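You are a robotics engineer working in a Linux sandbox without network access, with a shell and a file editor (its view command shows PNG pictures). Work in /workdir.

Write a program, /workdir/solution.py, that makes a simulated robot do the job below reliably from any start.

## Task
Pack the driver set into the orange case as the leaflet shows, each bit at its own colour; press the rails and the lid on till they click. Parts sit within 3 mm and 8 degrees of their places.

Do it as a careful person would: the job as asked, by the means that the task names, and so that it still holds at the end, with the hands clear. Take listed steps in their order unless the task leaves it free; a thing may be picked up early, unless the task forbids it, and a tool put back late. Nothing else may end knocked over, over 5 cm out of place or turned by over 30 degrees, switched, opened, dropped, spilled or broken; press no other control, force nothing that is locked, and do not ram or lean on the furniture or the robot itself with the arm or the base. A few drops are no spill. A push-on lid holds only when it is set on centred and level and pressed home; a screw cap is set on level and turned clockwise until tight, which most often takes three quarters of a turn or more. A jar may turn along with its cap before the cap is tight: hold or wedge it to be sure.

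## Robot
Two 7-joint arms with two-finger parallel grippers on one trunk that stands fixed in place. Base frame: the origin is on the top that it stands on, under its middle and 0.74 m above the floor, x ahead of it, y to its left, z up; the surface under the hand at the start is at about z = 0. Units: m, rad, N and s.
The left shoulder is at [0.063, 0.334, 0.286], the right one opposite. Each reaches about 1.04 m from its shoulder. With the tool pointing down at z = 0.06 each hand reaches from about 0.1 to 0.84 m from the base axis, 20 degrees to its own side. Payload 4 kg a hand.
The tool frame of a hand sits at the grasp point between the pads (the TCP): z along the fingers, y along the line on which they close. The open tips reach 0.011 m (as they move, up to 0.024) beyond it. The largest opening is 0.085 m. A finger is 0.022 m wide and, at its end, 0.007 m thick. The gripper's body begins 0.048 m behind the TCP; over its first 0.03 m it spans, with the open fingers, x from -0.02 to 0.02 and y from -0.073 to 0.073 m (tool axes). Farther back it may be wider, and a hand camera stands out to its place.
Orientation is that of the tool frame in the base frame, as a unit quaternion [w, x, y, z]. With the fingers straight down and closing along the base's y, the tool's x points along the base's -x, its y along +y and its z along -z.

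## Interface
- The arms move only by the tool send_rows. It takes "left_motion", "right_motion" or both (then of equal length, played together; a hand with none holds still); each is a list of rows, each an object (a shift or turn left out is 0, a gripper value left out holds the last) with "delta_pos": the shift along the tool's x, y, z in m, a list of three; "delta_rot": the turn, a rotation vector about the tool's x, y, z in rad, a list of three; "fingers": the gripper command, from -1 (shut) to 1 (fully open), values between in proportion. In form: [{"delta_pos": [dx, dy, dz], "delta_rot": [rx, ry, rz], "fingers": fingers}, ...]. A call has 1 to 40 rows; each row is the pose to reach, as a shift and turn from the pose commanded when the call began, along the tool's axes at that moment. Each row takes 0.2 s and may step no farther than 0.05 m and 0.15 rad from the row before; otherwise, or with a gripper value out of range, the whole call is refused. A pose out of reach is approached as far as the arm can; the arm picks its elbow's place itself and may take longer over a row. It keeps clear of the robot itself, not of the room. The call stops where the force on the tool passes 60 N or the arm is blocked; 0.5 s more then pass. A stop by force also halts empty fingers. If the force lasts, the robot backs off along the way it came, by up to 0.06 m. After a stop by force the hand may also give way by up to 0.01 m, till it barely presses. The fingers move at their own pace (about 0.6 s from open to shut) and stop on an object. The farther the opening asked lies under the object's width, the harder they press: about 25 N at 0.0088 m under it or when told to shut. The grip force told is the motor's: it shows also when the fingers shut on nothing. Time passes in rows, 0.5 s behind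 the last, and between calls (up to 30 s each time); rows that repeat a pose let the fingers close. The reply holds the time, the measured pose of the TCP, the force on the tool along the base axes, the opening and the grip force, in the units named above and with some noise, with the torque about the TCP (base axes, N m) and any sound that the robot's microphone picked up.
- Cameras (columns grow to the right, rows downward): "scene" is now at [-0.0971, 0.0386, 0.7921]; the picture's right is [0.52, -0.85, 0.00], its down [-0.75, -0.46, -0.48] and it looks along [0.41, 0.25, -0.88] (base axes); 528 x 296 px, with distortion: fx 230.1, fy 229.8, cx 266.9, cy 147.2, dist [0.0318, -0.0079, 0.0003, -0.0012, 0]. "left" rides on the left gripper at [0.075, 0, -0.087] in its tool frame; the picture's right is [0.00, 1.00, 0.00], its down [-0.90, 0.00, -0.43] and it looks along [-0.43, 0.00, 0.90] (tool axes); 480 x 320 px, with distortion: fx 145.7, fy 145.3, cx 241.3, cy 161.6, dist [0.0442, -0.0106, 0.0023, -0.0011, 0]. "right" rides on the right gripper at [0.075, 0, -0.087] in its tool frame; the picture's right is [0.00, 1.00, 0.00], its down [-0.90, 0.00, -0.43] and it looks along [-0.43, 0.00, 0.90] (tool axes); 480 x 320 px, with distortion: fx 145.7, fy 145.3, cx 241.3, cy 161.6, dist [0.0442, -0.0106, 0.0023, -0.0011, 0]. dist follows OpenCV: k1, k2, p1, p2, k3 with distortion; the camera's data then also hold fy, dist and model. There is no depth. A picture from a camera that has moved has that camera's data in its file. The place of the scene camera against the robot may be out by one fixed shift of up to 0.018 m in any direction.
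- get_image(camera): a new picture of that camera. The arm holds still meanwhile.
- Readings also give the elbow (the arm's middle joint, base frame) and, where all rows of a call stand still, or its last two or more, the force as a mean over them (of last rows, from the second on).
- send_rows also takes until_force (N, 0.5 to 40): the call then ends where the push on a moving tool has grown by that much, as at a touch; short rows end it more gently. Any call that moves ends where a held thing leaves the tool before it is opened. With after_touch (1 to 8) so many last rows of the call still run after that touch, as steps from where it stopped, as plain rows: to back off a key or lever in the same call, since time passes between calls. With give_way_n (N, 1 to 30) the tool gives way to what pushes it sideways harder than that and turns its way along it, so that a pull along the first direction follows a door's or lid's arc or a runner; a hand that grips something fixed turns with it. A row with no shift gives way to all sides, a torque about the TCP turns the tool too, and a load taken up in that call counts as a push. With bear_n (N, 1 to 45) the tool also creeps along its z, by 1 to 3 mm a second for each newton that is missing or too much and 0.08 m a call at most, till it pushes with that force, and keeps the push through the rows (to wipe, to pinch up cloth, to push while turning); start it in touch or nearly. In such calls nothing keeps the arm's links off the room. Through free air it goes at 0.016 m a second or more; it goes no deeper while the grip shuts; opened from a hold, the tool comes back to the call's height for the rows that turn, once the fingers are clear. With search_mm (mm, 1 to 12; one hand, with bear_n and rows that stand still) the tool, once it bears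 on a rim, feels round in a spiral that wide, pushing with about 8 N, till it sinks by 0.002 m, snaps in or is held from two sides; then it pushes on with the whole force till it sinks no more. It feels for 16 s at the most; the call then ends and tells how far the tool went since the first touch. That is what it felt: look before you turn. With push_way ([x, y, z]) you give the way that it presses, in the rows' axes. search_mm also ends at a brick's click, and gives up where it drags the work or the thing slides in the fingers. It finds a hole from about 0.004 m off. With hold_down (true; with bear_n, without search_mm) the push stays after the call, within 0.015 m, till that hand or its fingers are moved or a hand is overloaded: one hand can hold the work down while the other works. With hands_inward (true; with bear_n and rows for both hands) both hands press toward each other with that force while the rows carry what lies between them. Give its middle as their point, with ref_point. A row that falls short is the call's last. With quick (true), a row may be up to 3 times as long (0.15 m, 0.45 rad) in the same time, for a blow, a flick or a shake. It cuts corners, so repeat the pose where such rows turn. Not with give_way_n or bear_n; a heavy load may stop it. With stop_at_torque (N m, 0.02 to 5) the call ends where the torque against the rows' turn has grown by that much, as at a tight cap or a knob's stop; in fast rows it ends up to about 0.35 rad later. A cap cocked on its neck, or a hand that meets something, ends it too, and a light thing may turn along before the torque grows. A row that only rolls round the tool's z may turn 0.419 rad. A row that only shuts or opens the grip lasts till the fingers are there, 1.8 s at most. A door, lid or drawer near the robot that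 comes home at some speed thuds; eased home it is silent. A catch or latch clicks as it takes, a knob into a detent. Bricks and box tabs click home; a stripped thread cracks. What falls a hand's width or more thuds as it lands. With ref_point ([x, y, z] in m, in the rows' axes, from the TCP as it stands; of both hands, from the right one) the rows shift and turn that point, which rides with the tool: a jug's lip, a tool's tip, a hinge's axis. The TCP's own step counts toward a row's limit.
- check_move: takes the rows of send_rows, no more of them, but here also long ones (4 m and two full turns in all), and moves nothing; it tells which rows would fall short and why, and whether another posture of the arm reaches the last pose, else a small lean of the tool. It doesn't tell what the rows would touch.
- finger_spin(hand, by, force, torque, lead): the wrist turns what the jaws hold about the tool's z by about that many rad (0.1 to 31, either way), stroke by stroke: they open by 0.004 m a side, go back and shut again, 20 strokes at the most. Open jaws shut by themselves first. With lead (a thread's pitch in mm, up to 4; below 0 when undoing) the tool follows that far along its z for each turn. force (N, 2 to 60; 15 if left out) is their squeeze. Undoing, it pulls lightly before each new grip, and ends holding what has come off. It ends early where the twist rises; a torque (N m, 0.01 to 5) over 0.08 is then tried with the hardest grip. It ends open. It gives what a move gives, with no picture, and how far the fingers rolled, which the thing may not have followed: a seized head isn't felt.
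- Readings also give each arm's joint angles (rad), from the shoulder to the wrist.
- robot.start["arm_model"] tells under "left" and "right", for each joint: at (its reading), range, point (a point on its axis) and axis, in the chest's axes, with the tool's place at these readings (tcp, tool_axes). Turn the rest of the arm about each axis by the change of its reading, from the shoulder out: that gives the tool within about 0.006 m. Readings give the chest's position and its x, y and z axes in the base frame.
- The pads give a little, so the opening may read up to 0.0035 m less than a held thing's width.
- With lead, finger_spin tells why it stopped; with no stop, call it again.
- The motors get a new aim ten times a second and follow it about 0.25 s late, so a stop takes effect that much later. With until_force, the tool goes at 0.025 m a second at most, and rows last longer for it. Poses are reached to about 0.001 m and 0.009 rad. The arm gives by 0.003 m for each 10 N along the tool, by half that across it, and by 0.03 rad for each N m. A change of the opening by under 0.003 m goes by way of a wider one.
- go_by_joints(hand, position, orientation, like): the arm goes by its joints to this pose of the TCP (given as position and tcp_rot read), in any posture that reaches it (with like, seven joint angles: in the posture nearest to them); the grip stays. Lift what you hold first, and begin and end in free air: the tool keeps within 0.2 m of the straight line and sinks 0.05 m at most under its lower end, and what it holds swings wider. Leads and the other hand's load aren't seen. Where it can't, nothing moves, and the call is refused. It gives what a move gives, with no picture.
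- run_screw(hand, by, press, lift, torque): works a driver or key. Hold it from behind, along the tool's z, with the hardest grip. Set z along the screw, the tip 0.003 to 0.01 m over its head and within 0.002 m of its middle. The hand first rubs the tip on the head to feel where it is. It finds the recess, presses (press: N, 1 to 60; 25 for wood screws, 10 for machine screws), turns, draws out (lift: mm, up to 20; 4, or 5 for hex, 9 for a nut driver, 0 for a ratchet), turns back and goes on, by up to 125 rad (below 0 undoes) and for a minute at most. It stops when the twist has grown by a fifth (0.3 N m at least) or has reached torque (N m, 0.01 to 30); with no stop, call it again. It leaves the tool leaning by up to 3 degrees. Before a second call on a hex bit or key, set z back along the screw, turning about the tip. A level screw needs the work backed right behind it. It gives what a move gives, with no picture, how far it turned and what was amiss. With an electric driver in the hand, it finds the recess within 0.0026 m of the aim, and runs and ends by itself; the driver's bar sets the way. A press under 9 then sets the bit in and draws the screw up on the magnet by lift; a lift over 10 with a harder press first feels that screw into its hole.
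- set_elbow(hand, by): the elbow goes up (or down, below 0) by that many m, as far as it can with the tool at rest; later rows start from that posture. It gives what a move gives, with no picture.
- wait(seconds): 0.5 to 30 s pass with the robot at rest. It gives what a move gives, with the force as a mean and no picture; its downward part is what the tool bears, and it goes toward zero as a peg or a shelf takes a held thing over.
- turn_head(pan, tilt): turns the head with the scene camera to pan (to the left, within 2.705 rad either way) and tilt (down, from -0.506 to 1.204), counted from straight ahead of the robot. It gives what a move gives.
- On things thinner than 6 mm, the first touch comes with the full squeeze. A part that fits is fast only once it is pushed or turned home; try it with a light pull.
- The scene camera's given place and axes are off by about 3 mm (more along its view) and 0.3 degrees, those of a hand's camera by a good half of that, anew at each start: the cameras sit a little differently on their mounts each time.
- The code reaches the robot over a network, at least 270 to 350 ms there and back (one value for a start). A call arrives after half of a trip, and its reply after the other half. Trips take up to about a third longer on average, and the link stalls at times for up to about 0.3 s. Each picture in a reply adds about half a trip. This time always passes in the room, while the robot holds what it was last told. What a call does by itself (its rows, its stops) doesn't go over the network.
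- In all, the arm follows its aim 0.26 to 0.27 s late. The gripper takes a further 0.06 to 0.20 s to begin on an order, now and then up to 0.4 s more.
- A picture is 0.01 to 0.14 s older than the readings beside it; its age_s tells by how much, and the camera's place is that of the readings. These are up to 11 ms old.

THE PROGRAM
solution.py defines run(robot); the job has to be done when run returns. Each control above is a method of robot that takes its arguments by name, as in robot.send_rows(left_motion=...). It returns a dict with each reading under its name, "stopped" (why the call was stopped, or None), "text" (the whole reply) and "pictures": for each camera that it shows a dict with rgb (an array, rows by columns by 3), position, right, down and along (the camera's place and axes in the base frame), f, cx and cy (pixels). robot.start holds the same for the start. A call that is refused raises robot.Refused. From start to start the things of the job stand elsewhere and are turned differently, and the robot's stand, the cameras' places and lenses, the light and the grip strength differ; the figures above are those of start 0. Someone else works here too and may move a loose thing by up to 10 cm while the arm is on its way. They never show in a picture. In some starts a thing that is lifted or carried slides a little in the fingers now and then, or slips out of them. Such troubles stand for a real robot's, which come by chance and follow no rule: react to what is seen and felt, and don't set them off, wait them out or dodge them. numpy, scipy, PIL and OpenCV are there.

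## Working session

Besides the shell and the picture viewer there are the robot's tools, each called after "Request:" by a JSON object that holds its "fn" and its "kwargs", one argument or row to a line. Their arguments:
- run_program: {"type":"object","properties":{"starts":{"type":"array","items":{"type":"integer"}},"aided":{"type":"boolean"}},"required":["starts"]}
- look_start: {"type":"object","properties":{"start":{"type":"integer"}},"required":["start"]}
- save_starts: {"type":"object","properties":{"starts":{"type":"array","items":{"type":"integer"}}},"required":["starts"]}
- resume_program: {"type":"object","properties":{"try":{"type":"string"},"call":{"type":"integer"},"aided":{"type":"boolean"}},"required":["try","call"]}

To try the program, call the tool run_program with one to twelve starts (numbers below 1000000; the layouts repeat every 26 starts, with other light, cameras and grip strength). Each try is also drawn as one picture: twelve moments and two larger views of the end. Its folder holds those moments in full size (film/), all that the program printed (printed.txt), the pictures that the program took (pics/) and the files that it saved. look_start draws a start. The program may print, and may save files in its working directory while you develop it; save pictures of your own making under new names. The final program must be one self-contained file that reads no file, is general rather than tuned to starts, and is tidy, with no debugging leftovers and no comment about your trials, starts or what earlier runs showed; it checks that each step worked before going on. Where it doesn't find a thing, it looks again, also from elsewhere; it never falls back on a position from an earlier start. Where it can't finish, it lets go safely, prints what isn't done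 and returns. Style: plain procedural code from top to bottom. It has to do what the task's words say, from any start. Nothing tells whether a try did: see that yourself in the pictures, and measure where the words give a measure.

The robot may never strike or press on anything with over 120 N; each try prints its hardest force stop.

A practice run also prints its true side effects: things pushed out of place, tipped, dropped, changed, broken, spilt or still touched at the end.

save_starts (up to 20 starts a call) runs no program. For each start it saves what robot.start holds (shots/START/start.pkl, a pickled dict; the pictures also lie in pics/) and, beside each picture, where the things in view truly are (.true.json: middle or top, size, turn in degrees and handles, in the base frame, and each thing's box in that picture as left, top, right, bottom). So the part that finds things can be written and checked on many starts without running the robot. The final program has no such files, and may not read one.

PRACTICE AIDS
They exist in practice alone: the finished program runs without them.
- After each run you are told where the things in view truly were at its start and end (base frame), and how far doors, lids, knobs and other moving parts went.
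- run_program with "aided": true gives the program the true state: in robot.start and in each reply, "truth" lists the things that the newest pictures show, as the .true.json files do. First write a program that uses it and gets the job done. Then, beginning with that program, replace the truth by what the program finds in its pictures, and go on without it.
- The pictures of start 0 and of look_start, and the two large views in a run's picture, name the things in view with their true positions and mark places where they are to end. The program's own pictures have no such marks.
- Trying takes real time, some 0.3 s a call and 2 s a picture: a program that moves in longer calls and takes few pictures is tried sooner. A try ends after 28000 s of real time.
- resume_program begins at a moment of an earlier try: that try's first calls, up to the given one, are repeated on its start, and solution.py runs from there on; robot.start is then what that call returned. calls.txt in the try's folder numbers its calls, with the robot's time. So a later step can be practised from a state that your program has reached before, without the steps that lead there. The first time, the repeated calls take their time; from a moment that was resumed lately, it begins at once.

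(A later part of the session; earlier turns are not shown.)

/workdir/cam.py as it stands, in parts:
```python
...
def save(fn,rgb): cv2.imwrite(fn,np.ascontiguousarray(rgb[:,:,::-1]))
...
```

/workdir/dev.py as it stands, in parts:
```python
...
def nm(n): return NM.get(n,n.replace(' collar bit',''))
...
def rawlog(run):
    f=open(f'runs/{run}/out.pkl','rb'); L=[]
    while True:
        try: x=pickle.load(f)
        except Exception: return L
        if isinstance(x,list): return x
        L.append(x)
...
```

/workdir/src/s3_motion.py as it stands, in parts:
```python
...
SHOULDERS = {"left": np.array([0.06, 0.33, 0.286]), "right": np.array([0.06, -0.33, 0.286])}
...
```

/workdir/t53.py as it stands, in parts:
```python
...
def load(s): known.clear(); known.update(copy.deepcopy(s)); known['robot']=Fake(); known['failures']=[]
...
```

Request:
{"fn": "run_program", "kwargs": {
  "starts": [130,146,160,176,177,178,179,181],
  "aided": true
}}

```text
start 130: the program ran to its end; ended at 1766 s after 708 calls; force stops 0; side effects: none; picture: runs/023_start130/film.png
truly, at the start (base frame, m): orange driver case middle [0.382, 0.263, 0.01], turned 84.0 degrees; red collar bit middle [0.449, -0.074, 0.033], turned -84.0 degrees; orange collar bit middle [0.44, 0.003, 0.033], turned -84.0 degrees; yellow collar bit middle [0.455, -0.126, 0.033], turned -84.0 degrees; green collar bit middle [0.435, 0.055, 0.033], turned -84.0 degrees; blue collar bit middle [0.443, -0.023, 0.033], turned -84.0 degrees; purple collar bit middle [0.452, -0.1, 0.033], turned -84.0 degrees; white collar bit middle [0.438, 0.029, 0.033], turned -84.0 degrees; pink collar bit middle [0.446, -0.049, 0.033], turned -84.0 degrees; eight millimetre socket middle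 [0.256, 0.101, 0.014], turned 38.0 degrees; ten millimetre socket middle [0.263, 0.153, 0.014], turned -159.0 degrees; twelve millimetre socket middle [0.649, -0.03, 0.014], turned -174.0 degrees; fourteen millimetre socket middle [0.249, -0.194, 0.014], turned -104.0 degrees; seventeen millimetre socket middle [0.293, -0.102, 0.014], turned -145.0 degrees; extension bar middle [0.357, -0.028, 0.027], turned -70.0 degrees; ratchet middle [0.133, 0.009, 0.012], turned -56.0 degrees
truly, at the end (base frame, m): orange driver case middle [0.382, 0.263, 0.01], turned 84.0 degrees; red collar bit middle [0.321, 0.192, 0.045], turned -96.0 degrees; orange collar bit middle [0.323, 0.212, 0.045], turned -93.0 degrees; yellow collar bit middle [0.325, 0.232, 0.045], turned -95.0 degrees; green collar bit middle [0.327, 0.252, 0.045], turned -96.0 degrees; blue collar bit middle [0.328, 0.272, 0.045], turned -152.0 degrees; purple collar bit middle [0.368, 0.199, 0.026], turned 69.0 degrees; white collar bit middle [0.333, 0.323, 0.045], turned -63.0 degrees; pink collar bit middle [0.335, 0.343, 0.045], turned 9.0 degrees; eight millimetre socket middle [0.358, 0.189, 0.024], turned 6.0 degrees; ten millimetre socket middle [0.361, 0.215, 0.024], turned -179.0 degrees; twelve millimetre socket middle [0.363, 0.243, 0.024], turned -150.0 degrees; fourteen millimetre socket middle [0.366, 0.272, 0.024], turned -175.0 degrees; seventeen millimetre socket middle [0.37, 0.305, 0.024], turned 162.0 degrees; extension bar middle [0.373, 0.338, 0.037], turned 50.0 degrees; ratchet middle [0.4, 0.261, 0.026], turned 84.0 degrees

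start 146: the program ran to its end; ended at 2611 s after 1024 calls; force stops 0; side effects: none; picture: runs/023_start146/film.png
truly, at the start (base frame, m): orange driver case middle [0.359, 0.262, 0.01], turned -100.0 degrees; red collar bit middle [0.455, -0.032, 0.033], turned -98.0 degrees; orange collar bit middle [0.466, 0.045, 0.033], turned -98.0 degrees; yellow collar bit middle [0.447, -0.084, 0.033], turned -98.0 degrees; green collar bit middle [0.474, 0.096, 0.033], turned -98.0 degrees; blue collar bit middle [0.462, 0.019, 0.033], turned -98.0 degrees; purple collar bit middle [0.451, -0.058, 0.033], turned -98.0 degrees; white collar bit middle [0.47, 0.07, 0.033], turned -98.0 degrees; pink collar bit middle [0.459, -0.007, 0.033], turned -98.0 degrees; eight millimetre socket middle [0.302, 0.069, 0.014], turned -14.0 degrees; ten millimetre socket middle [0.41, -0.156, 0.014], turned 24.0 degrees; twelve millimetre socket middle [0.186, -0.005, 0.014], turned -18.0 degrees; fourteen millimetre socket middle [0.213, 0.145, 0.014], turned 177.0 degrees; seventeen millimetre socket middle [0.213, 0.203, 0.014], turned -24.0 degrees; extension bar middle [0.355, 0.001, 0.027], turned -96.0 degrees; ratchet middle [0.162, 0.393, 0.012], turned -175.0 degrees
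truly, at the end (base frame, m): orange driver case middle [0.359, 0.262, 0.01], turned -100.0 degrees; red collar bit middle [0.469, -0.015, 0.024], turned -39.0 degrees; orange collar bit middle [0.466, 0.044, 0.033], turned -98.0 degrees; yellow collar bit middle [0.447, -0.084, 0.033], turned -98.0 degrees; green collar bit middle [0.473, 0.096, 0.033], turned -98.0 degrees; blue collar bit middle [0.462, 0.019, 0.033], turned -98.0 degrees; purple collar bit middle [0.451, -0.059, 0.033], turned -98.0 degrees; white collar bit middle [0.47, 0.07, 0.033], turned -98.0 degrees; pink collar bit middle [0.459, -0.005, 0.033], turned -99.0 degrees; fourteen millimetre socket middle [0.373, 0.252, 0.024], turned 32.0 degrees; seventeen millimetre socket middle [0.367, 0.219, 0.024], turned 21.0 degrees; extension bar middle [0.438, 0.089, 0.006], turned 8.0 degrees; ratchet middle [0.34, 0.265, 0.026], turned -100.0 degrees; teal bit driver middle [0.308, 0.273, 0.025], turned -100.0 degrees; long bit rail middle [0.418, 0.288, 0.021], turned -100.0 degrees; short bit rail middle [0.402, 0.197, 0.021], turned -100.0 degrees

start 160: the program ran to its end; ended at 1532 s after 620 calls; force stops 0; side effects: none; picture: runs/023_start160/film.png
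truly, at the start (base frame, m): orange driver case middle [0.306, -0.002, 0.01], turned -85.0 degrees; red collar bit middle [0.402, -0.276, 0.033], turned -96.0 degrees; orange collar bit middle [0.41, -0.199, 0.033], turned -96.0 degrees; yellow collar bit middle [0.397, -0.328, 0.033], turned -96.0 degrees; green collar bit middle [0.415, -0.147, 0.033], turned -96.0 degrees; blue collar bit middle [0.407, -0.224, 0.033], turned -96.0 degrees; purple collar bit middle [0.399, -0.302, 0.033], turned -96.0 degrees; white collar bit middle [0.413, -0.173, 0.033], turned -96.0 degrees; pink collar bit middle [0.405, -0.25, 0.033], turned -96.0 degrees; eight millimetre socket middle [0.489, -0.287, 0.014], turned -141.0 degrees; ten millimetre socket middle [0.286, -0.165, 0.014], turned -111.0 degrees; twelve millimetre socket middle [0.437, 0.017, 0.014], turned -46.0 degrees; fourteen millimetre socket middle [0.186, -0.237, 0.014], turned -175.0 degrees; seventeen millimetre socket middle [0.386, -0.448, 0.014], turned 31.0 degrees; extension bar middle [0.234, -0.239, 0.027], turned -100.0 degrees; ratchet middle [0.122, 0.107, 0.012], turned 7.0 degrees
truly, at the end (base frame, m): orange driver case middle [0.306, -0.002, 0.01], turned -85.0 degrees; ten millimetre socket middle [0.318, 0.049, 0.024], turned -111.0 degrees; fourteen millimetre socket middle [0.323, -0.009, 0.024], turned -108.0 degrees; seventeen millimetre socket middle [0.326, -0.042, 0.024], turned 95.0 degrees; extension bar middle [0.329, -0.074, 0.037], turned -65.0 degrees; ratchet middle [0.288, -0.003, 0.026], turned -85.0 degrees; teal bit driver middle [0.255, -0.005, 0.025], turned -85.0 degrees; long bit rail middle [0.357, 0.038, 0.021], turned -85.0 degrees; short bit rail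 middle [0.365, -0.053, 0.021], turned -85.0 degrees; clear case lid middle [0.306, -0.002, 0.056], turned -85.0 degrees; burnt lamp module middle [0.24, -0.664, 0.012], turned -90.0 degrees; long torch body middle [0.32, -0.784, 0.066], turned -90.0 degrees; torch head middle [0.29, -0.584, 0.028], turned -90.0 degrees; reflector middle [0.33, -0.664, 0.014], turned -90.0 degrees

start 176: the program ran to its end; ended at 2072 s after 777 calls; force stops 0; side effects: none; picture: runs/023_start176/film.png
truly, at the start (base frame, m): orange driver case middle [0.348, 0.157, 0.01], turned -85.0 degrees; red collar bit middle [0.421, -0.111, 0.033], turned -81.0 degrees; orange collar bit middle [0.41, -0.034, 0.033], turned -81.0 degrees; yellow collar bit middle [0.429, -0.163, 0.033], turned -81.0 degrees; green collar bit middle [0.402, 0.017, 0.033], turned -81.0 degrees; blue collar bit middle [0.413, -0.06, 0.033], turned -81.0 degrees; purple collar bit middle [0.425, -0.137, 0.033], turned -81.0 degrees; white collar bit middle [0.406, -0.008, 0.033], turned -81.0 degrees; pink collar bit middle [0.417, -0.086, 0.033], turned -81.0 degrees; eight millimetre socket middle [0.401, -0.279, 0.014], turned 178.0 degrees; ten millimetre socket middle [0.477, 0.003, 0.014], turned 179.0 degrees; twelve millimetre socket middle [0.472, 0.141, 0.014], turned -162.0 degrees; fourteen millimetre socket middle [0.229, -0.055, 0.014], turned 58.0 degrees; seventeen millimetre socket middle [0.329, -0.27, 0.014], turned -161.0 degrees; extension bar middle [0.346, -0.065, 0.027], turned -104.0 degrees; ratchet middle [0.286, -0.034, 0.012], turned -97.0 degrees
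truly, at the end (base frame, m): orange driver case middle [0.348, 0.157, 0.01], turned -85.0 degrees; red collar bit middle [0.398, 0.238, 0.045], turned -82.0 degrees; orange collar bit middle [0.396, 0.218, 0.045], turned -84.0 degrees; yellow collar bit middle [0.398, 0.198, 0.045], turned -84.0 degrees; green collar bit middle [0.4, 0.178, 0.045], turned 129.0 degrees; blue collar bit middle [0.402, 0.158, 0.045], turned -84.0 degrees; purple collar bit middle [0.405, 0.127, 0.045], turned -53.0 degrees; white collar bit middle [0.407, 0.106, 0.045], turned -69.0 degrees; pink collar bit middle [0.409, 0.087, 0.045], turned -53.0 degrees; twelve millimetre socket middle [0.362, 0.18, 0.024], turned -156.0 degrees; fourteen millimetre socket middle [0.365, 0.15, 0.024], turned 133.0 degrees; seventeen millimetre socket middle [0.367, 0.118, 0.024], turned -86.0 degrees; extension bar middle [0.371, 0.085, 0.037], turned -69.0 degrees; ratchet middle [0.329, 0.156, 0.026], turned -84.0 degrees; teal bit driver middle [0.296, 0.155, 0.025], turned -85.0 degrees; long bit rail middle [0.399, 0.198, 0.021], turned -85.0 degrees

start 177: the program ran to its end; ended at 2601 s after 1226 calls; force stops 1040, the hardest at 102 N; side effects: scrap tray was pushed out of place; torch leaflet was pushed out of place; picture: runs/023_start177/film.png
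truly, at the start (base frame, m): orange driver case middle [0.675, 0.631, 0.01], turned 146.0 degrees; red collar bit middle [0.595, 0.276, 0.033], turned -135.0 degrees; orange collar bit middle [0.65, 0.331, 0.033], turned -135.0 degrees; yellow collar bit middle [0.558, 0.24, 0.033], turned -135.0 degrees; green collar bit middle [0.687, 0.368, 0.033], turned -135.0 degrees; purple collar bit middle [0.576, 0.258, 0.033], turned -135.0 degrees; white collar bit middle [0.668, 0.35, 0.033], turned -135.0 degrees; eight millimetre socket middle [0.476, 0.367, 0.014], turned -128.0 degrees; ten millimetre socket middle [0.343, 0.286, 0.014], turned -12.0 degrees; twelve millimetre socket middle [0.394, 0.388, 0.014], turned -97.0 degrees; fourteen millimetre socket middle [0.434, 0.329, 0.014], turned 162.0 degrees; seventeen millimetre socket middle [0.837, 0.498, 0.014], turned 3.0 degrees; extension bar middle [0.426, 0.433, 0.027], turned -158.0 degrees; ratchet middle [0.595, 0.465, 0.012], turned 84.0 degrees; teal bit driver middle [0.526, 0.585, 0.011], turned 121.0 degrees; long bit rail middle [0.754, 0.863, 0.011], turned 136.0 degrees
truly, at the end (base frame, m): orange driver case middle [0.675, 0.631, 0.01], turned 146.0 degrees; red collar bit middle [0.623, 0.41, 0.033], turned -161.0 degrees; orange collar bit middle [0.698, 0.43, 0.033], turned -165.0 degrees; yellow collar bit middle [0.573, 0.396, 0.033], turned -162.0 degrees; green collar bit middle [0.748, 0.443, 0.033], turned -165.0 degrees; blue collar bit middle [0.673, 0.423, 0.033], turned -163.0 degrees; purple collar bit middle [0.598, 0.403, 0.033], turned -162.0 degrees; white collar bit middle [0.723, 0.437, 0.033], turned -166.0 degrees; pink collar bit middle [0.648, 0.416, 0.033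], turned -162.0 degrees; eight millimetre socket middle [0.475, 0.367, 0.014], turned -127.0 degrees; ten millimetre socket middle [0.343, 0.286, 0.014], turned -12.0 degrees; twelve millimetre socket middle [0.394, 0.388, 0.014], turned -97.0 degrees; fourteen millimetre socket middle [0.434, 0.329, 0.014], turned 162.0 degrees; seventeen millimetre socket middle [0.837, 0.498, 0.014], turned 3.0 degrees; extension bar middle [0.426, 0.433, 0.027], turned -158.0 degrees; ratchet middle [0.593, 0.483, 0.012], turned 77.0 degrees

start 178: the program ran to its end; ended at 1131 s after 490 calls; force stops 0; side effects: none; picture: runs/023_start178/film.png
truly, at the start (base frame, m): orange driver case middle [0.357, 0.209, 0.01], turned -96.0 degrees; red collar bit middle [0.468, -0.115, 0.033], turned -77.0 degrees; orange collar bit middle [0.45, -0.039, 0.033], turned -77.0 degrees; yellow collar bit middle [0.479, -0.166, 0.033], turned -77.0 degrees; green collar bit middle [0.439, 0.012, 0.033], turned -77.0 degrees; blue collar bit middle [0.456, -0.064, 0.033], turned -77.0 degrees; purple collar bit middle [0.473, -0.14, 0.033], turned -77.0 degrees; white collar bit middle [0.445, -0.014, 0.033], turned -77.0 degrees; pink collar bit middle [0.462, -0.09, 0.033], turned -77.0 degrees; eight millimetre socket middle [0.202, 0.056, 0.014], turned -130.0 degrees; ten millimetre socket middle [0.238, -0.111, 0.014], turned 2.0 degrees; twelve millimetre socket middle [0.194, -0.036, 0.014], turned 48.0 degrees; fourteen millimetre socket middle [0.438, -0.236, 0.014], turned 7.0 degrees; seventeen millimetre socket middle [0.313, -0.009, 0.014], turned -26.0 degrees; extension bar middle [0.314, -0.083, 0.027], turned -74.0 degrees; ratchet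 middle [0.385, -0.195, 0.012], turned -89.0 degrees
truly, at the end (base frame, m): orange driver case middle [0.357, 0.209, 0.01], turned -96.0 degrees; red collar bit middle [0.419, 0.279, 0.045], turned -96.0 degrees; orange collar bit middle [0.416, 0.259, 0.045], turned -96.0 degrees; yellow collar bit middle [0.414, 0.239, 0.045], turned -97.0 degrees; green collar bit middle [0.412, 0.219, 0.045], turned -101.0 degrees; blue collar bit middle [0.41, 0.2, 0.045], turned -97.0 degrees; purple collar bit middle [0.407, 0.168, 0.045], turned -52.0 degrees; white collar bit middle [0.404, 0.148, 0.045], turned -82.0 degrees; pink collar bit middle [0.402, 0.128, 0.045], turned -82.0 degrees; twelve millimetre socket middle [0.375, 0.23, 0.024], turned 16.0 degrees; fourteen millimetre socket middle [0.372, 0.199, 0.024], turned 29.0 degrees; seventeen millimetre socket middle [0.368, 0.168, 0.024], turned 4.0 degrees; extension bar middle [0.365, 0.134, 0.037], turned -50.0 degrees; ratchet middle [0.337, 0.212, 0.026], turned -96.0 degrees; teal bit driver middle [0.305, 0.216, 0.025], turned -97.0 degrees; long bit rail middle [0.415, 0.239, 0.021], turned -96.0 degrees

start 179: the program ran to its end; ended at 2600 s after 1401 calls; force stops 1246, the hardest at 85 N; side effects: torch leaflet tipped; scrap tray was pushed out of place; torch leaflet was pushed out of place; picture: runs/023_start179/film.png
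truly, at the start (base frame, m): orange driver case middle [0.756, 0.523, 0.01], turned -135.0 degrees; red collar bit middle [0.605, 0.226, 0.033], turned -133.0 degrees; yellow collar bit middle [0.569, 0.188, 0.033], turned -133.0 degrees; green collar bit middle [0.694, 0.321, 0.033], turned -133.0 degrees; purple collar bit middle [0.587, 0.207, 0.033], turned -133.0 degrees; pink collar bit middle [0.623, 0.245, 0.033], turned -133.0 degrees; eight millimetre socket middle [0.393, 0.367, 0.014], turned -78.0 degrees; ten millimetre socket middle [0.519, 0.577, 0.014], turned 76.0 degrees; twelve millimetre socket middle [0.754, 0.351, 0.014], turned -147.0 degrees; fourteen millimetre socket middle [0.394, 0.208, 0.014], turned 174.0 degrees; seventeen millimetre socket middle [0.552, 0.281, 0.014], turned 96.0 degrees; extension bar middle [0.437, 0.401, 0.027], turned -165.0 degrees; ratchet middle [0.617, 0.584, 0.012], turned -160.0 degrees; teal bit driver middle [0.56, 0.402, 0.011], turned -150.0 degrees; long bit rail middle [0.673, 0.744, 0.011], turned -141.0 degrees; short bit rail middle [0.527, 0.506, 0.011], turned -159.0 degrees
truly, at the end (base frame, m): orange driver case middle [0.756, 0.523, 0.01], turned -135.0 degrees; red collar bit middle [0.605, 0.226, 0.033], turned -133.0 degrees; orange collar bit middle [0.658, 0.283, 0.033], turned -133.0 degrees; green collar bit middle [0.694, 0.321, 0.033], turned -133.0 degrees; blue collar bit middle [0.64, 0.264, 0.033], turned -133.0 degrees; purple collar bit middle [0.587, 0.207, 0.033], turned -133.0 degrees; white collar bit middle [0.676, 0.302, 0.033], turned -133.0 degrees; pink collar bit middle [0.623, 0.245, 0.033], turned -133.0 degrees; eight millimetre socket middle [0.393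, 0.367, 0.014], turned -78.0 degrees; ten millimetre socket middle [0.519, 0.577, 0.014], turned 76.0 degrees; twelve millimetre socket middle [0.754, 0.351, 0.014], turned -147.0 degrees; fourteen millimetre socket middle [0.394, 0.208, 0.014], turned 174.0 degrees; seventeen millimetre socket middle [0.552, 0.281, 0.014], turned 96.0 degrees; extension bar middle [0.437, 0.401, 0.027], turned -165.0 degrees; ratchet middle [0.617, 0.584, 0.012], turned -160.0 degrees; teal bit driver middle [0.56, 0.402, 0.011], turned -150.0 degrees

start 181: the program ran to its end; ended at 2601 s after 868 calls; force stops 0; side effects: none; picture: runs/023_start181/film.png
truly, at the start (base frame, m): orange driver case middle [0.405, 0.162, 0.01], turned -82.0 degrees; red collar bit middle [0.461, -0.109, 0.033], turned -90.0 degrees; orange collar bit middle [0.461, -0.031, 0.033], turned -90.0 degrees; yellow collar bit middle [0.461, -0.161, 0.033], turned -90.0 degrees; green collar bit middle [0.461, 0.021, 0.033], turned -90.0 degrees; blue collar bit middle [0.461, -0.057, 0.033], turned -90.0 degrees; purple collar bit middle [0.461, -0.135, 0.033], turned -90.0 degrees; white collar bit middle [0.461, -0.005, 0.033], turned -90.0 degrees; pink collar bit middle [0.461, -0.083, 0.033], turned -90.0 degrees; ten millimetre socket middle [0.165, 0.081, 0.014], turned -168.0 degrees; twelve millimetre socket middle [0.312, -0.146, 0.014], turned -83.0 degrees; fourteen millimetre socket middle [0.233, 0.078, 0.014], turned -160.0 degrees; seventeen millimetre socket middle [0.23, -0.226, 0.014], turned -38.0 degrees; extension bar middle [0.404, -0.086, 0.027], turned -106.0 degrees; ratchet middle [0.438, -0.263, 0.012], turned -10.0 degrees; teal bit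 driver middle [0.312, -0.021, 0.011], turned -171.0 degrees
truly, at the end (base frame, m): orange driver case middle [0.405, 0.162, 0.01], turned -82.0 degrees; purple collar bit middle [0.463, 0.134, 0.045], turned -82.0 degrees; white collar bit middle [0.467, 0.114, 0.045], turned -84.0 degrees; eight millimetre socket middle [0.41, 0.239, 0.024], turned 13.0 degrees; ten millimetre socket middle [0.414, 0.213, 0.024], turned 172.0 degrees; twelve millimetre socket middle [0.417, 0.186, 0.024], turned -115.0 degrees; fourteen millimetre socket middle [0.422, 0.156, 0.024], turned -178.0 degrees; seventeen millimetre socket middle [0.427, 0.123, 0.024], turned -82.0 degrees; extension bar middle [0.432, 0.091, 0.037], turned 75.0 degrees; ratchet middle [0.386, 0.159, 0.026], turned -82.0 degrees; teal bit driver middle [0.353, 0.157, 0.025], turned -82.0 degrees; short bit rail middle [0.467, 0.114, 0.021], turned -82.0 degrees; clear case lid middle [0.397, 0.389, 0.046], turned -92.0 degrees; long beech block middle [0.461, -0.07, 0.009], turned -90.0 degrees; leaflet middle [0.62, 0.201, 0.133], turned -87.0 degrees; long torch body middle [0.37, -0.634, 0.066], turned -90.0 degrees
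```

```bash
cd /workdir; python - <<'E'
import json,glob,pickle,numpy as np
for d in sorted(glob.glob('shots/*'),key=lambda s:int(s.split('/')[1])):
    T={}
    for f in glob.glob(d+'/pics/*.true.json'):
        j=json.load(open(f)); j=j if isinstance(j,list) else j.get('things',j)
        for t in j: T[t['name']]=t
    s=pickle.load(open(d+'/start.pkl','rb'))
    c=T.get('orange driver case'); l=T.get('leaflet')
    print(d[6:],c and (np.round(c['centre'][:2],2).tolist(),c['yaw']),l and (np.round(l['centre'][:2],2).tolist(),l['yaw']),np.round(s['left_position'],2),np.round(s['right_position'],2),np.round(s['chest position'],2),np.round(s['chest axes'][0],2))
E
```

```text
0 ([0.38, 0.26], 84.0) None [0.49 0.36 0.35] [ 0.45 -0.08  0.32] [0.   0.   0.29] [1. 0. 0.]
1 ([0.33, 0.18], -95.0) None [0.41 0.2  0.34] [ 0.5  -0.21  0.27] [-0.    0.    0.29] [1. 0. 0.]
2 ([0.39, 0.2], -73.0) None [0.47 0.27 0.35] [ 0.42 -0.19  0.32] [-0.   -0.    0.29] [1. 0. 0.]
3 ([0.4, 0.17], -97.0) None [0.42 0.19 0.34] [ 0.51 -0.26  0.28] [-0.   -0.    0.29] [1. 0. 0.]
4 ([0.31, -0.0], -85.0) None [0.54 0.04 0.33] [ 0.4  -0.47  0.3 ] [-0.   -0.    0.29] [1. 0. 0.]
5 ([0.35, 0.16], -92.0) None [0.42 0.2  0.32] [ 0.44 -0.13  0.32] [ 0.   -0.    0.29] [1. 0. 0.]
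6 ([0.38, 0.17], -88.0) None [0.42 0.18 0.29] [ 0.43 -0.16  0.28] [-0.   -0.    0.29] [1. 0. 0.]
7 ([0.36, 0.25], -78.0) None [0.5  0.38 0.28] [ 0.38 -0.01  0.29] [-0.    0.    0.29] [1. 0. 0.]
8 ([0.38, 0.17], -90.0) None [0.38 0.26 0.32] [ 0.45 -0.09  0.26] [-0.    0.    0.29] [1. 0. 0.]
9 ([0.39, 0.37], -91.0) None [0.44 0.62 0.24] [0.38 0.   0.31] [ 0.   -0.    0.29] [1. 0. 0.]
10 ([0.31, 0.21], 162.0) None [0.48 0.45 0.29] [0.38 0.01 0.35] [0.   0.   0.29] [1. 0. 0.]
11 ([0.24, 0.15], 97.0) None [0.41 0.21 0.28] [ 0.45 -0.11  0.31] [ 0.   -0.    0.29] [1. 0. 0.]
12 ([0.4, 0.15], -99.0) None [0.42 0.18 0.34] [ 0.43 -0.16  0.32] [-0.    0.    0.29] [1. 0. 0.]
13 ([0.36, 0.14], -89.0) None [0.52 0.25 0.28] [ 0.43 -0.15  0.32] [ 0.   -0.    0.29] [1. 0. 0.]
14 ([0.36, 0.24], -89.0) None [0.41 0.47 0.34] [0.38 0.   0.26] [-0.    0.    0.29] [1. 0. 0.]
15 ([0.32, 0.23], -82.0) None [0.41 0.2  0.34] [ 0.44 -0.14  0.34] [ 0.   -0.    0.29] [1. 0. 0.]
16 ([0.36, 0.26], -100.0) None [0.39 0.52 0.34] [0.38 0.02 0.29] [-0.    0.    0.29] [1. 0. 0.]
17 ([0.35, 0.14], -85.0) None [0.44 0.14 0.28] [ 0.52 -0.24  0.26] [-0.    0.    0.29] [1. 0. 0.]
18 ([0.38, 0.15], -91.0) None [0.48 0.25 0.25] [ 0.49 -0.23  0.32] [ 0.   -0.    0.29] [1. 0. 0.]
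19 ([0.36, 0.15], -90.0) None [0.48 0.26 0.25] [ 0.43 -0.16  0.28] [-0.   -0.    0.29] [1. 0. 0.]
20 ([0.35, 0.16], -85.0) None [0.48 0.26 0.24] [ 0.44 -0.14  0.25] [-0.    0.    0.29] [1. 0. 0.]
21 ([0.68, 0.63], 146.0) None [0.4  0.48 0.31] [0.37 0.07 0.35] [ 0.   -0.    0.29] [ 1. -0.  0.]
22 ([0.36, 0.21], -96.0) None [0.48 0.26 0.29] [ 0.5  -0.21  0.3 ] [-0.    0.    0.29] [1. 0. 0.]
23 ([0.76, 0.52], -135.0) None [0.45 0.6  0.29] [0.37 0.06 0.27] [0.   0.   0.29] [ 1. -0.  0.]
24 ([0.35, 0.28], -90.0) None [0.45 0.3  0.29] [ 0.38 -0.02  0.26] [ 0.   -0.    0.29] [1. 0. 0.]
25 ([0.4, 0.16], -82.0) None [0.44 0.32 0.29] [ 0.45 -0.11  0.33] [ 0.   -0.    0.29] [1. 0. 0.]
```

View /workdir/runs/023_start179/film.png

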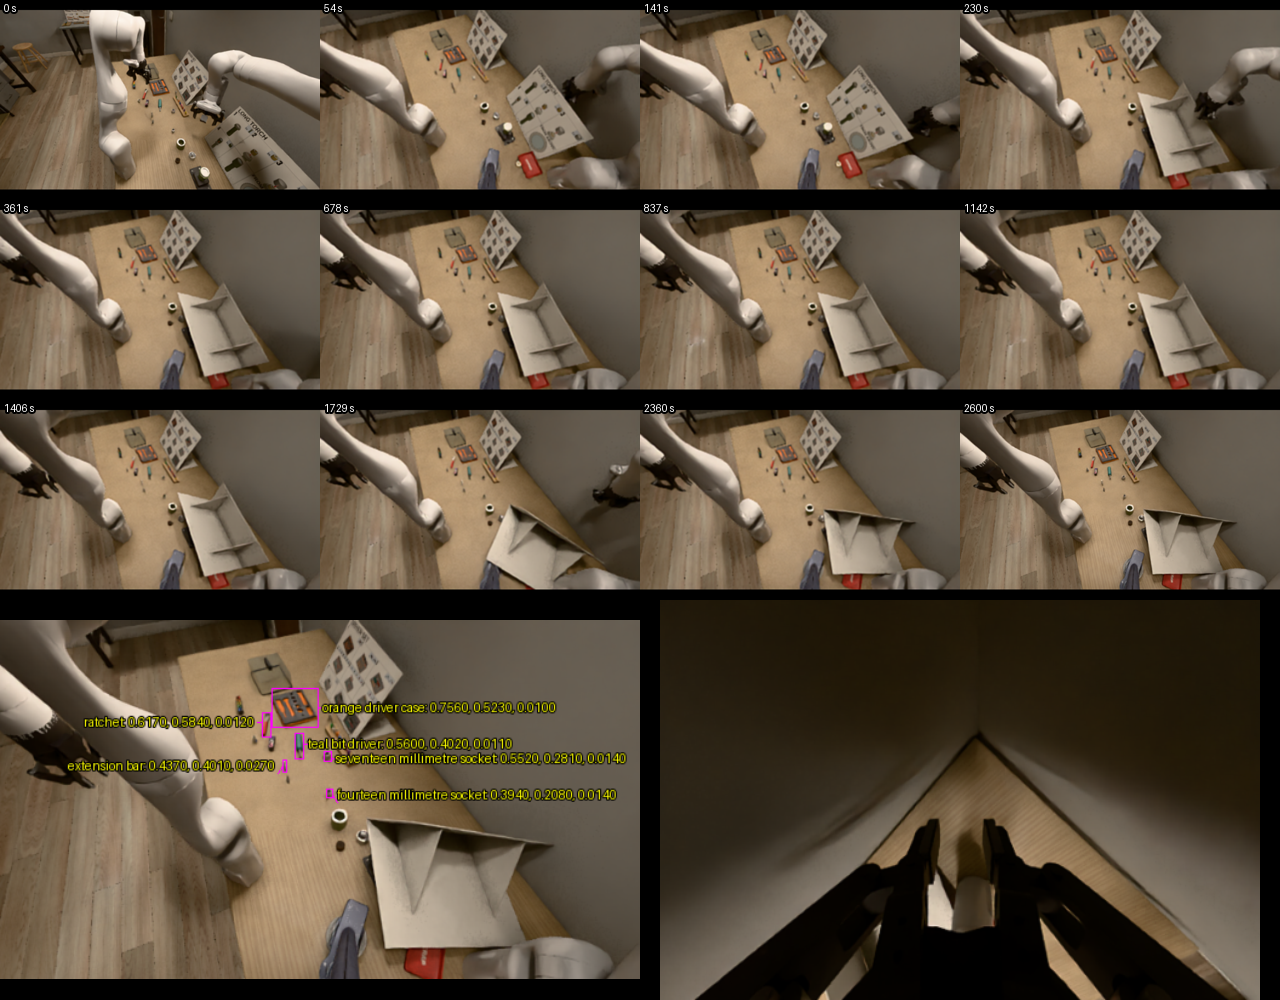

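```bash
cd /workdir && for s in 130 146 160 176 178 181; do ./sm.sh 023_start$s | sed -E 's/\| [a-z0-9 ]+ pecks[0-9] \|/|/g' | cut -c1-700; done; for r in 130:purple 146:extension 181:red ; do echo "== $r"; grep -E "^PLAN ${r#*:} \(|^DROP ${r#*:}|^The ${r#*:}|^PACK ${r#*:}|examine \| ${r#*:} .* 5 pic" runs/023_start${r%%:*}/printed.txt | sed -E "s/array//g; s/'//g; s/ +/ /g; s/, / /g" | cut -c1-150 | head -12; done
```

```text
start130 off {} | long rail plans3 | socket 10 pecks6 | socket 14 plans2 SLIP | extension pecks3 plans2 | orange plans2 SLIP | blue pecks3 plans4 SLIP | purple !!False -101.1 -46.8 -1.0 yaw 0 tilt 90 clicks 2 t 1568.7 call 638 SLIP | purple !!False -101.1 -46.8 -1.0 yaw 0 tilt 90 clicks 2 t 1597.9 call 648 | purple !!False -101.1 -46.8 -1.0 yaw 0 tilt 90 clicks 2 t 1723.3 call 696 | purple !!False -101.1 -46.8 -1.0 yaw 0 tilt 90 clicks 2 t 1754.0 call 706 | Not done: purple, lid. | real 1399 cpu 129 MB 374
start146 off {} | long rail !!True 0.6 -0.4 40.0 yaw 0 tilt 0 clicks 1 t 457.3 call 164 plans3 SLIP | short rail plans5 | ratchet plans2 | socket 12 plans3 SLIP | socket 14 plans4 SLIP | socket 17 plans2 SLIP | extension !!False 85.8 91.4 -12.0 yaw 0 tilt 90 clicks 2 t 1814.7 call 710 SLIP | extension !!False 82.7 91.8 -13.0 yaw 0 tilt 90 clicks 2 t 2553.9 call 1002 plans2 | Traceback (most recent call last): | TimeoutError: dev limit | real 2119 cpu 294 MB 374
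start160 off {} | yellow pecks3 | green plans2 SLIP | white plans2 SLIP | pink plans4 thud,SLIP,refused,refused,refused,refused,refused,refused,refused,refused,SLIP | The set is packed and the lid is on. | real 1225 cpu 100 MB 374
start176 off {} | ratchet plans3 SLIP | socket 8 !!False 194.3 -6.3 -10.0 yaw 0 tilt 90 clicks 2 t 692.2 call 250 SLIP | socket 8 !!False 194.3 -6.3 -10.0 yaw 0 tilt 90 clicks 2 t 740.8 call 260 | socket 14 plans4 SLIP | extension plans2 | green plans5 SLIP,refused,refused | socket 8 pecks3 plans3 | The set is packed and the lid is on. | real 1741 cpu 210 MB 374
start178 off {} | socket 14 pop | socket 17 pop | extension plans2 | green plans2 SLIP | The set is packed and the lid is on. | real 974 cpu 86 MB 374
start181 off {} | long rail !!False -186.3 -345.8 -10.0 yaw 178 tilt 90 clicks 0 t 1529.7 call 412 plans4 SLIP,refused,refused,refused,refused,refused,refused,refused,refused,refused,refused,refused,refused,refused,refused,refused,refused,refused,refused,refused,refused,refused,refused,refused,refused,refused,refused,refused,refused,refused,refused,refused,refused,refused,refused,refused,refused,refused,refused,refused,refused,refused,refused,refused | long rail !!False -186.3 -345.8 -10.0 yaw 178 tilt 90 clicks 0 t 1670.0 call 452 | short rail plans2 | socket 17 plans2 SLIP | extension plans5 SLIP | white plans2 SLIP | Traceback (most recent call last): | TimeoutError: dev limit | real 1973
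== 130:purple
PLAN purple (right pitch [-0.0 -0.0] cost [0.0 0.0] lift [0.06 0.08] ([ 0.4514 -0.1  0.008  4.8166]) ([0.3313 0.3039 0.02  4.6137]) upright upright)
DROP purple share 0.99 at [0.3321 0.2985 0.126 ]
The purple has slipped out of the fingers.
M examine | purple | tipped 5 pic 157 margin 0.29 [0.3691 0.1982 0.02 2.7679] err 1.1 -0.8 -0.0 tilt 90
PACK purple | False -101.1 -46.8 -1.0 yaw 0 tilt 90 clicks 2 t 1568.7 call 638
M examine | purple | tipped 5 pic 162 margin 0.30 [0.3691 0.1982 0.02 2.769 ] err 1.1 -0.8 -0.0 tilt 90
PACK purple | False -101.1 -46.8 -1.0 yaw 0 tilt 90 clicks 2 t 1597.9 call 648
M examine | purple | tipped 5 pic 175 margin 0.31 [0.3691 0.198 0.02 2.7785] err 1.1 -1.0 -0.0 tilt 90
PACK purple | False -101.1 -46.8 -1.0 yaw 0 tilt 90 clicks 2 t 1723.3 call 696
M examine | purple | tipped 5 pic 180 margin 0.31 [0.3688 0.1982 0.02 2.7732] err 0.8 -0.8 -0.0 tilt 90
PACK purple | False -101.1 -46.8 -1.0 yaw 0 tilt 90 clicks 2 t 1754.0 call 706
== 146:extension
PLAN extension (right pitch [-0.0 -0.0] cost [0.0 0.0] lift [0.06 0.06] ([0.3544 0.001  0.  4.9742]) ([0.3617 0.1861 0.01  4.5386]) upright upright)
DROP extension share 0.59 at [0.3599 0.1106 0.0964]
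The extension has slipped out of the fingers.
M examine | extension | tipped 5 pic 177 margin -0.03 [ 0.5279 -0.3441 0. 7.7641] err 90.9 -430.1 -0.5 tilt 90
M examine | extension | tipped 5 pic 184 margin -0.06 [ 0.5281 -0.3435 0. 7.7635] err 91.1 -429.5 -0.5 tilt 90
M examine | extension | tipped 5 pic 194 margin 0.06 [ 0.5236 -0.5088 0. 1.4969] 
PACK extension | False 85.8 91.4 -12.0 yaw 0 tilt 90 clicks 2 t 1814.7 call 710
M examine | extension | tipped 5 pic 200 margin -0.00 [ 0.5224 -0.5456 0. 4.7265] 
M examine | extension | tipped 5 pic 206 margin 0.08 [0.4369 0.0864 0. 4.8972] err -0.1 0.4 -0.5 tilt 90
PLAN extension (right pitch [-0.15 -0.15] cost [1.15 0.3] lift [0.08 0.04] ([0.4369 0.0864 0.  4.8972]) ([0.28  0.08  0.  5.236]) tipped tipped)
M examine | extension | tipped 5 pic 214 margin 0.11 [0.4362 0.0925 0. 4.9139] err 0.2 0.5 0.5 tilt 90
PLAN extension (right pitch [0.15 0.15] cost [1.09 0.3] lift [0.08 0.04] ([0.4362 0.0925 0.  4.9139]) ([0.28  0.08  0.  5.236]) tipped tipped)
== 181:red
```

```bash
cd /workdir && python - <<'E'
from dev import *
ims=[]
for k in (21,23):
    s=pickle.load(open(f'shots/{k}/start.pkl','rb')); print(k,s['head pan, tilt'],s['left_joint angles'],s['right_joint angles'],s['right_elbow'],s['left_tcp_rot'],s['right_tcp_rot'])
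    P=s['pictures']; row=[np.pad(P['scene']['rgb'],((0,24),(0,0),(0,0))),P['left']['rgb'],P['right']['rgb']]; ims.append(np.hstack(row))
save('tmp/a.png',np.vstack(ims))
print([pickle.load(open(f'shots/{k}/start.pkl','rb'))['head pan, tilt'] for k in range(26)])
E
```

```text
21 [0.773, 0.824] [0.199, 0.195, 0.747, 1.689, -0.136, 1.311, -2.567] [0.927, 0.473, 0.03, 1.098, -0.014, 1.571, 2.241] [0.1779, -0.1792, 0.6605] [0.0, 0.0, 1.0, 0.001] [0.0, 0.0, 1.0, 0.0]
23 [0.864, 0.859] [-0.361, 0.424, 0.4, 1.407, -0.166, 1.342, -2.375] [0.897, 0.475, 0.012, 1.349, -0.005, 1.318, 2.257] [0.1849, -0.1816, 0.6623] [0.0, 0.0, 1.0, 0.0] [0.0, 0.0, 1.0, 0.0]
[[0.55, 1.07], [0.248, 1.073], [0.237, 1.148], [0.569, 1.105], [0.087, 1.19], [0.271, 1.054], [0.417, 1.077], [0.562, 1.03], [0.314, 1.173], [0.682, 1.103], [0.449, 1.103], [0.211, 1.068], [0.103, 1.134], [0.394, 1.016], [0.429, 1.089], [0.25, 1.117], [0.291, 1.084], [0.412, 1.192], [0.073, 1.054], [0.349, 1.038], [0.15, 1.134], [0.773, 0.824], [0.236, 1.096], [0.864, 0.859], [0.604, 1.121], [0.105, 1.103]]
```

View /workdir/tmp/a.png

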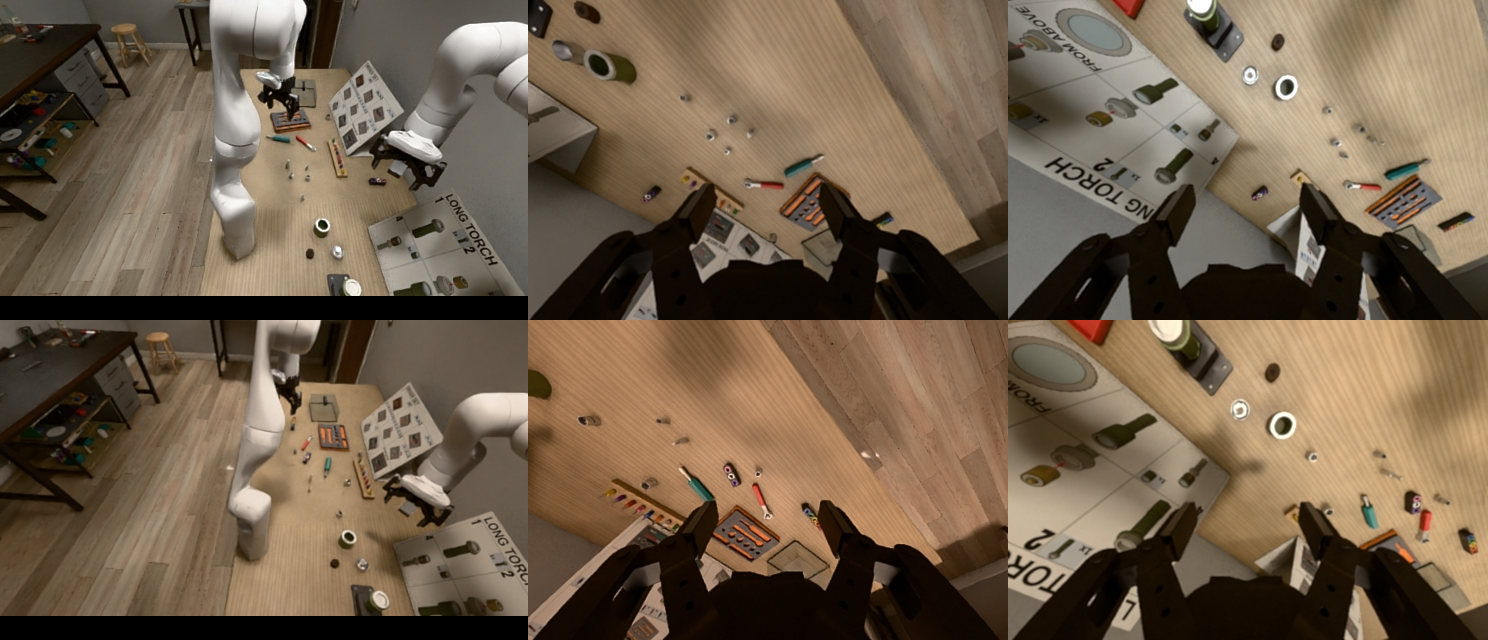

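```bash
cd /workdir && python - <<'E'
from dev import *
import json
for k,run in ((21,'023_start177'),(23,'023_start179'),(0,'023_start130'),(4,'023_start160'),(9,'022_start139')):
    T={}
    for p in rawlog(run)[:40][::-1]: T.update(p['truth'])
    for f in glob.glob(f'shots/{k}/pics/*.true.json'):
        j=json.load(open(f)); j=j if isinstance(j,list) else j.get('things',j)
        for t in j: T[nm(t['name'])]=t
    print(k,'; '.join('%s %.2f %.2f y%d d%.2f'%(n,*t['centre'][:2],t['yaw'],np.hypot(*(t['centre']-SHOULDERS['left'])[:2])) for n,t in T.items() if (k>20 and n not in('red','orange','blue','purple','white','pink')) or 'leaflet' in n or n in('lid','case')))
    pickle.dump(T,open(f'tmp/T{k}.pkl','wb'))
E
```

```text
21 case 0.68 0.63 y146 d0.68; yellow 0.56 0.24 y-135 d0.51; green 0.69 0.37 y-135 d0.63; socket 8 0.48 0.37 y-128 d0.42; socket 10 0.34 0.29 y-12 d0.29; socket 12 0.39 0.39 y-97 d0.34; socket 14 0.43 0.33 y162 d0.37; socket 17 0.84 0.50 y3 d0.79; extension 0.43 0.43 y-158 d0.38; ratchet 0.59 0.47 y84 d0.55; driver 0.53 0.58 y121 d0.53; long rail 0.75 0.86 y136 d0.88; short rail 0.62 0.11 y-48 d0.61
23 case 0.76 0.52 y-135 d0.72; green 0.69 0.32 y-133 d0.63; socket 8 0.39 0.37 y-78 d0.34; socket 10 0.52 0.58 y76 d0.52; socket 12 0.75 0.35 y-147 d0.69; socket 17 0.55 0.28 y96 d0.49; extension 0.44 0.40 y-165 d0.38; ratchet 0.62 0.58 y-160 d0.61; driver 0.56 0.40 y-150 d0.51; long rail 0.67 0.74 y-141 d0.74; socket 14 0.39 0.21 y174 d0.36; yellow 0.57 0.19 y-133 d0.53; short rail 0.53 0.51 y-159 d0.50
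0 case 0.38 0.26 y84 d0.33; lid 0.41 0.49 y-90 d0.39; leaflet 0.61 -0.53 y-90 d1.02
4 case 0.31 -0.00 y-85 d0.41; lid 0.36 0.22 y-87 d0.32; leaflet 0.56 0.00 y-90 d0.60
9 lid 0.41 0.61 y-84 d0.44; case 0.39 0.37 y-91 d0.33; leaflet 0.61 -0.43 y-90 d0.94
```

```bash
cd /workdir && cp -r src src_v23 && cat > solution.py <<'E'
import pickle
def run(robot):
    out=[]
    for pan,tilt in ((-1.6,1.0),(-0.8,1.0),(0,1.0),(0.8,1.0),(1.6,1.0)):
        robot.turn_head(pan=pan,tilt=tilt); r=robot.get_image(camera='scene'); out.append((dict(r['pictures']['scene']),r['truth']))
    pickle.dump(out,open('out.pkl','wb'))
E
python - <<'E'
from dev import *
S=pickle.load(open('tmp/st26.pkl','rb'))
for k in sorted(S):
    s=S[k]; P=np.array(list(s['poses'].values())); c=s['poses']['case']; w=s['fixed'][7]; wx=w[0][0]-0.5
    print(k,'v %.2f %.2f'%(P[:,1].min()-c[1],P[:,1].max()-c[1]),'u %.2f %.2f'%(P[:,0].min()-wx,P[:,0].max()-wx),'wall %.2f'%wx,'case u %.2f'%(c[0]-wx),'leaf',[('%.2f %.2f'%(b[0][0]-wx,b[0][1]-c[1])) for b in s['fixed'][8:]])
E
```

```text
0 v -0.46 0.23 u -0.61 -0.09 wall 0.74 case u -0.36 leaf ['-0.06 -0.81', '-0.05 -0.03']
1 v -0.42 0.31 u -0.55 -0.21 wall 0.74 case u -0.41 leaf ['-0.06 -0.84', '-0.06 0.06']
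2 v -0.41 0.27 u -0.60 -0.07 wall 0.74 case u -0.35 leaf ['-0.05 -0.05', '-0.06 -0.86']
3 v -0.41 0.25 u -0.65 -0.24 wall 0.74 case u -0.33 leaf ['-0.04 -0.04', '-0.06 -0.83']
4 v -0.45 0.22 u -0.59 -0.20 wall 0.69 case u -0.38 leaf ['-0.07 -0.78', '-0.06 -0.00']
5 v -0.40 0.27 u -0.58 -0.25 wall 0.74 case u -0.38 leaf ['-0.05 0.01', '-0.06 -0.82']
6 v -0.37 0.25 u -0.65 -0.31 wall 0.74 case u -0.36 leaf ['-0.04 -0.02', '-0.06 -0.82']
7 v -0.44 0.28 u -0.66 -0.13 wall 0.75 case u -0.39 leaf ['-0.07 0.05', '-0.07 -0.79']
8 v -0.41 0.29 u -0.60 -0.13 wall 0.74 case u -0.36 leaf ['-0.06 -0.01', '-0.06 -0.83']
9 v -0.49 0.24 u -0.65 -0.23 wall 0.72 case u -0.33 leaf ['-0.04 -0.81', '-0.04 0.01']
10 v -0.40 0.31 u -0.68 -0.15 wall 0.74 case u -0.43 leaf ['-0.06 -0.76', '-0.05 -0.01']
11 v -0.43 0.36 u -0.58 -0.16 wall 0.76 case u -0.52 leaf ['-0.08 -0.81', '-0.07 -0.02']
12 v -0.45 0.25 u -0.64 -0.26 wall 0.74 case u -0.33 leaf ['-0.04 0.00', '-0.06 -0.80']
13 v -0.45 0.27 u -0.54 -0.17 wall 0.69 case u -0.32 leaf ['-0.05 0.08', '-0.07 -0.85']
14 v -0.39 0.29 u -0.66 -0.08 wall 0.74 case u -0.38 leaf ['-0.07 -0.78', '-0.05 0.04']
15 v -0.47 0.24 u -0.59 -0.13 wall 0.69 case u -0.37 leaf ['-0.06 -0.85', '-0.04 -0.01']
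16 v -0.42 0.28 u -0.65 -0.14 wall 0.74 case u -0.38 leaf ['-0.06 -0.81', '-0.05 -0.04']
17 v -0.44 0.26 u -0.61 -0.13 wall 0.74 case u -0.40 leaf ['-0.07 -0.79', '-0.05 -0.01']
18 v -0.37 0.27 u -0.66 -0.16 wall 0.76 case u -0.38 leaf ['-0.09 -0.81', '-0.08 -0.02']
19 v -0.37 0.27 u -0.57 -0.17 wall 0.74 case u -0.37 leaf ['-0.06 -0.81', '-0.06 0.00']
24 v -0.45 0.25 u -0.57 -0.27 wall 0.74 case u -0.39 leaf ['-0.06 -0.83', '-0.05 -0.06']
```

Request:
{"fn": "run_program", "kwargs": {
  "starts": [21,23],
  "aided": true
}}

```text
start 21: the program ran to its end; ended at 13 s after 10 calls; force stops 0; side effects: none; picture: runs/024_start21/film.png
truly, at the start (base frame, m): orange driver case middle [0.675, 0.631, 0.01], turned 146.0 degrees; orange collar bit middle [0.65, 0.331, 0.033], turned -135.0 degrees; yellow collar bit middle [0.558, 0.24, 0.033], turned -135.0 degrees; green collar bit middle [0.687, 0.368, 0.033], turned -135.0 degrees; purple collar bit middle [0.576, 0.258, 0.033], turned -135.0 degrees; white collar bit middle [0.668, 0.35, 0.033], turned -135.0 degrees; eight millimetre socket middle [0.476, 0.367, 0.014], turned -128.0 degrees; ten millimetre socket middle [0.343, 0.286, 0.014], turned -12.0 degrees; twelve millimetre socket middle [0.394, 0.388, 0.014], turned -97.0 degrees; fourteen millimetre socket middle [0.434, 0.329, 0.014], turned 162.0 degrees; seventeen millimetre socket middle [0.837, 0.498, 0.014], turned 3.0 degrees; extension bar middle [0.426, 0.433, 0.027], turned -158.0 degrees; ratchet middle [0.595, 0.465, 0.012], turned 84.0 degrees; teal bit driver middle [0.526, 0.585, 0.011], turned 121.0 degrees; long bit rail middle [0.754, 0.863, 0.011], turned 136.0 degrees; short bit rail middle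 [0.625, 0.108, 0.011], turned -48.0 degrees
truly, at the end (base frame, m): orange driver case middle [0.675, 0.631, 0.01], turned 146.0 degrees; red collar bit middle [0.595, 0.276, 0.033], turned -135.0 degrees; orange collar bit middle [0.65, 0.331, 0.033], turned -135.0 degrees; yellow collar bit middle [0.558, 0.24, 0.033], turned -135.0 degrees; green collar bit middle [0.687, 0.368, 0.033], turned -135.0 degrees; blue collar bit middle [0.632, 0.313, 0.033], turned -135.0 degrees; purple collar bit middle [0.576, 0.258, 0.033], turned -135.0 degrees; white collar bit middle [0.668, 0.35, 0.033], turned -135.0 degrees; pink collar bit middle [0.613, 0.295, 0.033], turned -135.0 degrees; eight millimetre socket middle [0.476, 0.367, 0.014], turned -128.0 degrees; ten millimetre socket middle [0.343, 0.286, 0.014], turned -12.0 degrees; twelve millimetre socket middle [0.394, 0.388, 0.014], turned -97.0 degrees; fourteen millimetre socket middle [0.434, 0.329, 0.014], turned 162.0 degrees; seventeen millimetre socket middle [0.837, 0.498, 0.014], turned 3.0 degrees; extension bar middle [0.426, 0.433, 0.027], turned -158.0 degrees; ratchet middle [0.595, 0.465, 0.012], turned 84.0 degrees

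start 23: the program ran to its end; ended at 13 s after 10 calls; force stops 0; side effects: none; picture: runs/024_start23/film.png
truly, at the start (base frame, m): orange driver case middle [0.756, 0.523, 0.01], turned -135.0 degrees; red collar bit middle [0.605, 0.226, 0.033], turned -133.0 degrees; orange collar bit middle [0.658, 0.283, 0.033], turned -133.0 degrees; yellow collar bit middle [0.569, 0.188, 0.033], turned -133.0 degrees; green collar bit middle [0.694, 0.321, 0.033], turned -133.0 degrees; blue collar bit middle [0.64, 0.264, 0.033], turned -133.0 degrees; purple collar bit middle [0.587, 0.207, 0.033], turned -133.0 degrees; white collar bit middle [0.676, 0.302, 0.033], turned -133.0 degrees; pink collar bit middle [0.623, 0.245, 0.033], turned -133.0 degrees; eight millimetre socket middle [0.393, 0.367, 0.014], turned -78.0 degrees; ten millimetre socket middle [0.519, 0.577, 0.014], turned 76.0 degrees; twelve millimetre socket middle [0.754, 0.351, 0.014], turned -147.0 degrees; fourteen millimetre socket middle [0.394, 0.208, 0.014], turned 174.0 degrees; seventeen millimetre socket middle [0.552, 0.281, 0.014], turned 96.0 degrees; extension bar middle [0.437, 0.401, 0.027], turned -165.0 degrees; ratchet middle [0.617, 0.584, 0.012], turned -160.0 degrees
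truly, at the end (base frame, m): orange driver case middle [0.756, 0.523, 0.01], turned -135.0 degrees; red collar bit middle [0.605, 0.226, 0.033], turned -133.0 degrees; orange collar bit middle [0.658, 0.283, 0.033], turned -133.0 degrees; yellow collar bit middle [0.569, 0.188, 0.033], turned -133.0 degrees; green collar bit middle [0.694, 0.321, 0.033], turned -133.0 degrees; blue collar bit middle [0.64, 0.264, 0.033], turned -133.0 degrees; purple collar bit middle [0.587, 0.207, 0.033], turned -133.0 degrees; white collar bit middle [0.676, 0.302, 0.033], turned -133.0 degrees; pink collar bit middle [0.623, 0.245, 0.033], turned -133.0 degrees; eight millimetre socket middle [0.393, 0.367, 0.014], turned -78.0 degrees; ten millimetre socket middle [0.519, 0.577, 0.014], turned 76.0 degrees; twelve millimetre socket middle [0.754, 0.351, 0.014], turned -147.0 degrees; fourteen millimetre socket middle [0.394, 0.208, 0.014], turned 174.0 degrees; seventeen millimetre socket middle [0.552, 0.281, 0.014], turned 96.0 degrees; extension bar middle [0.437, 0.401, 0.027], turned -165.0 degrees; ratchet middle [0.617, 0.584, 0.012], turned -160.0 degrees
```

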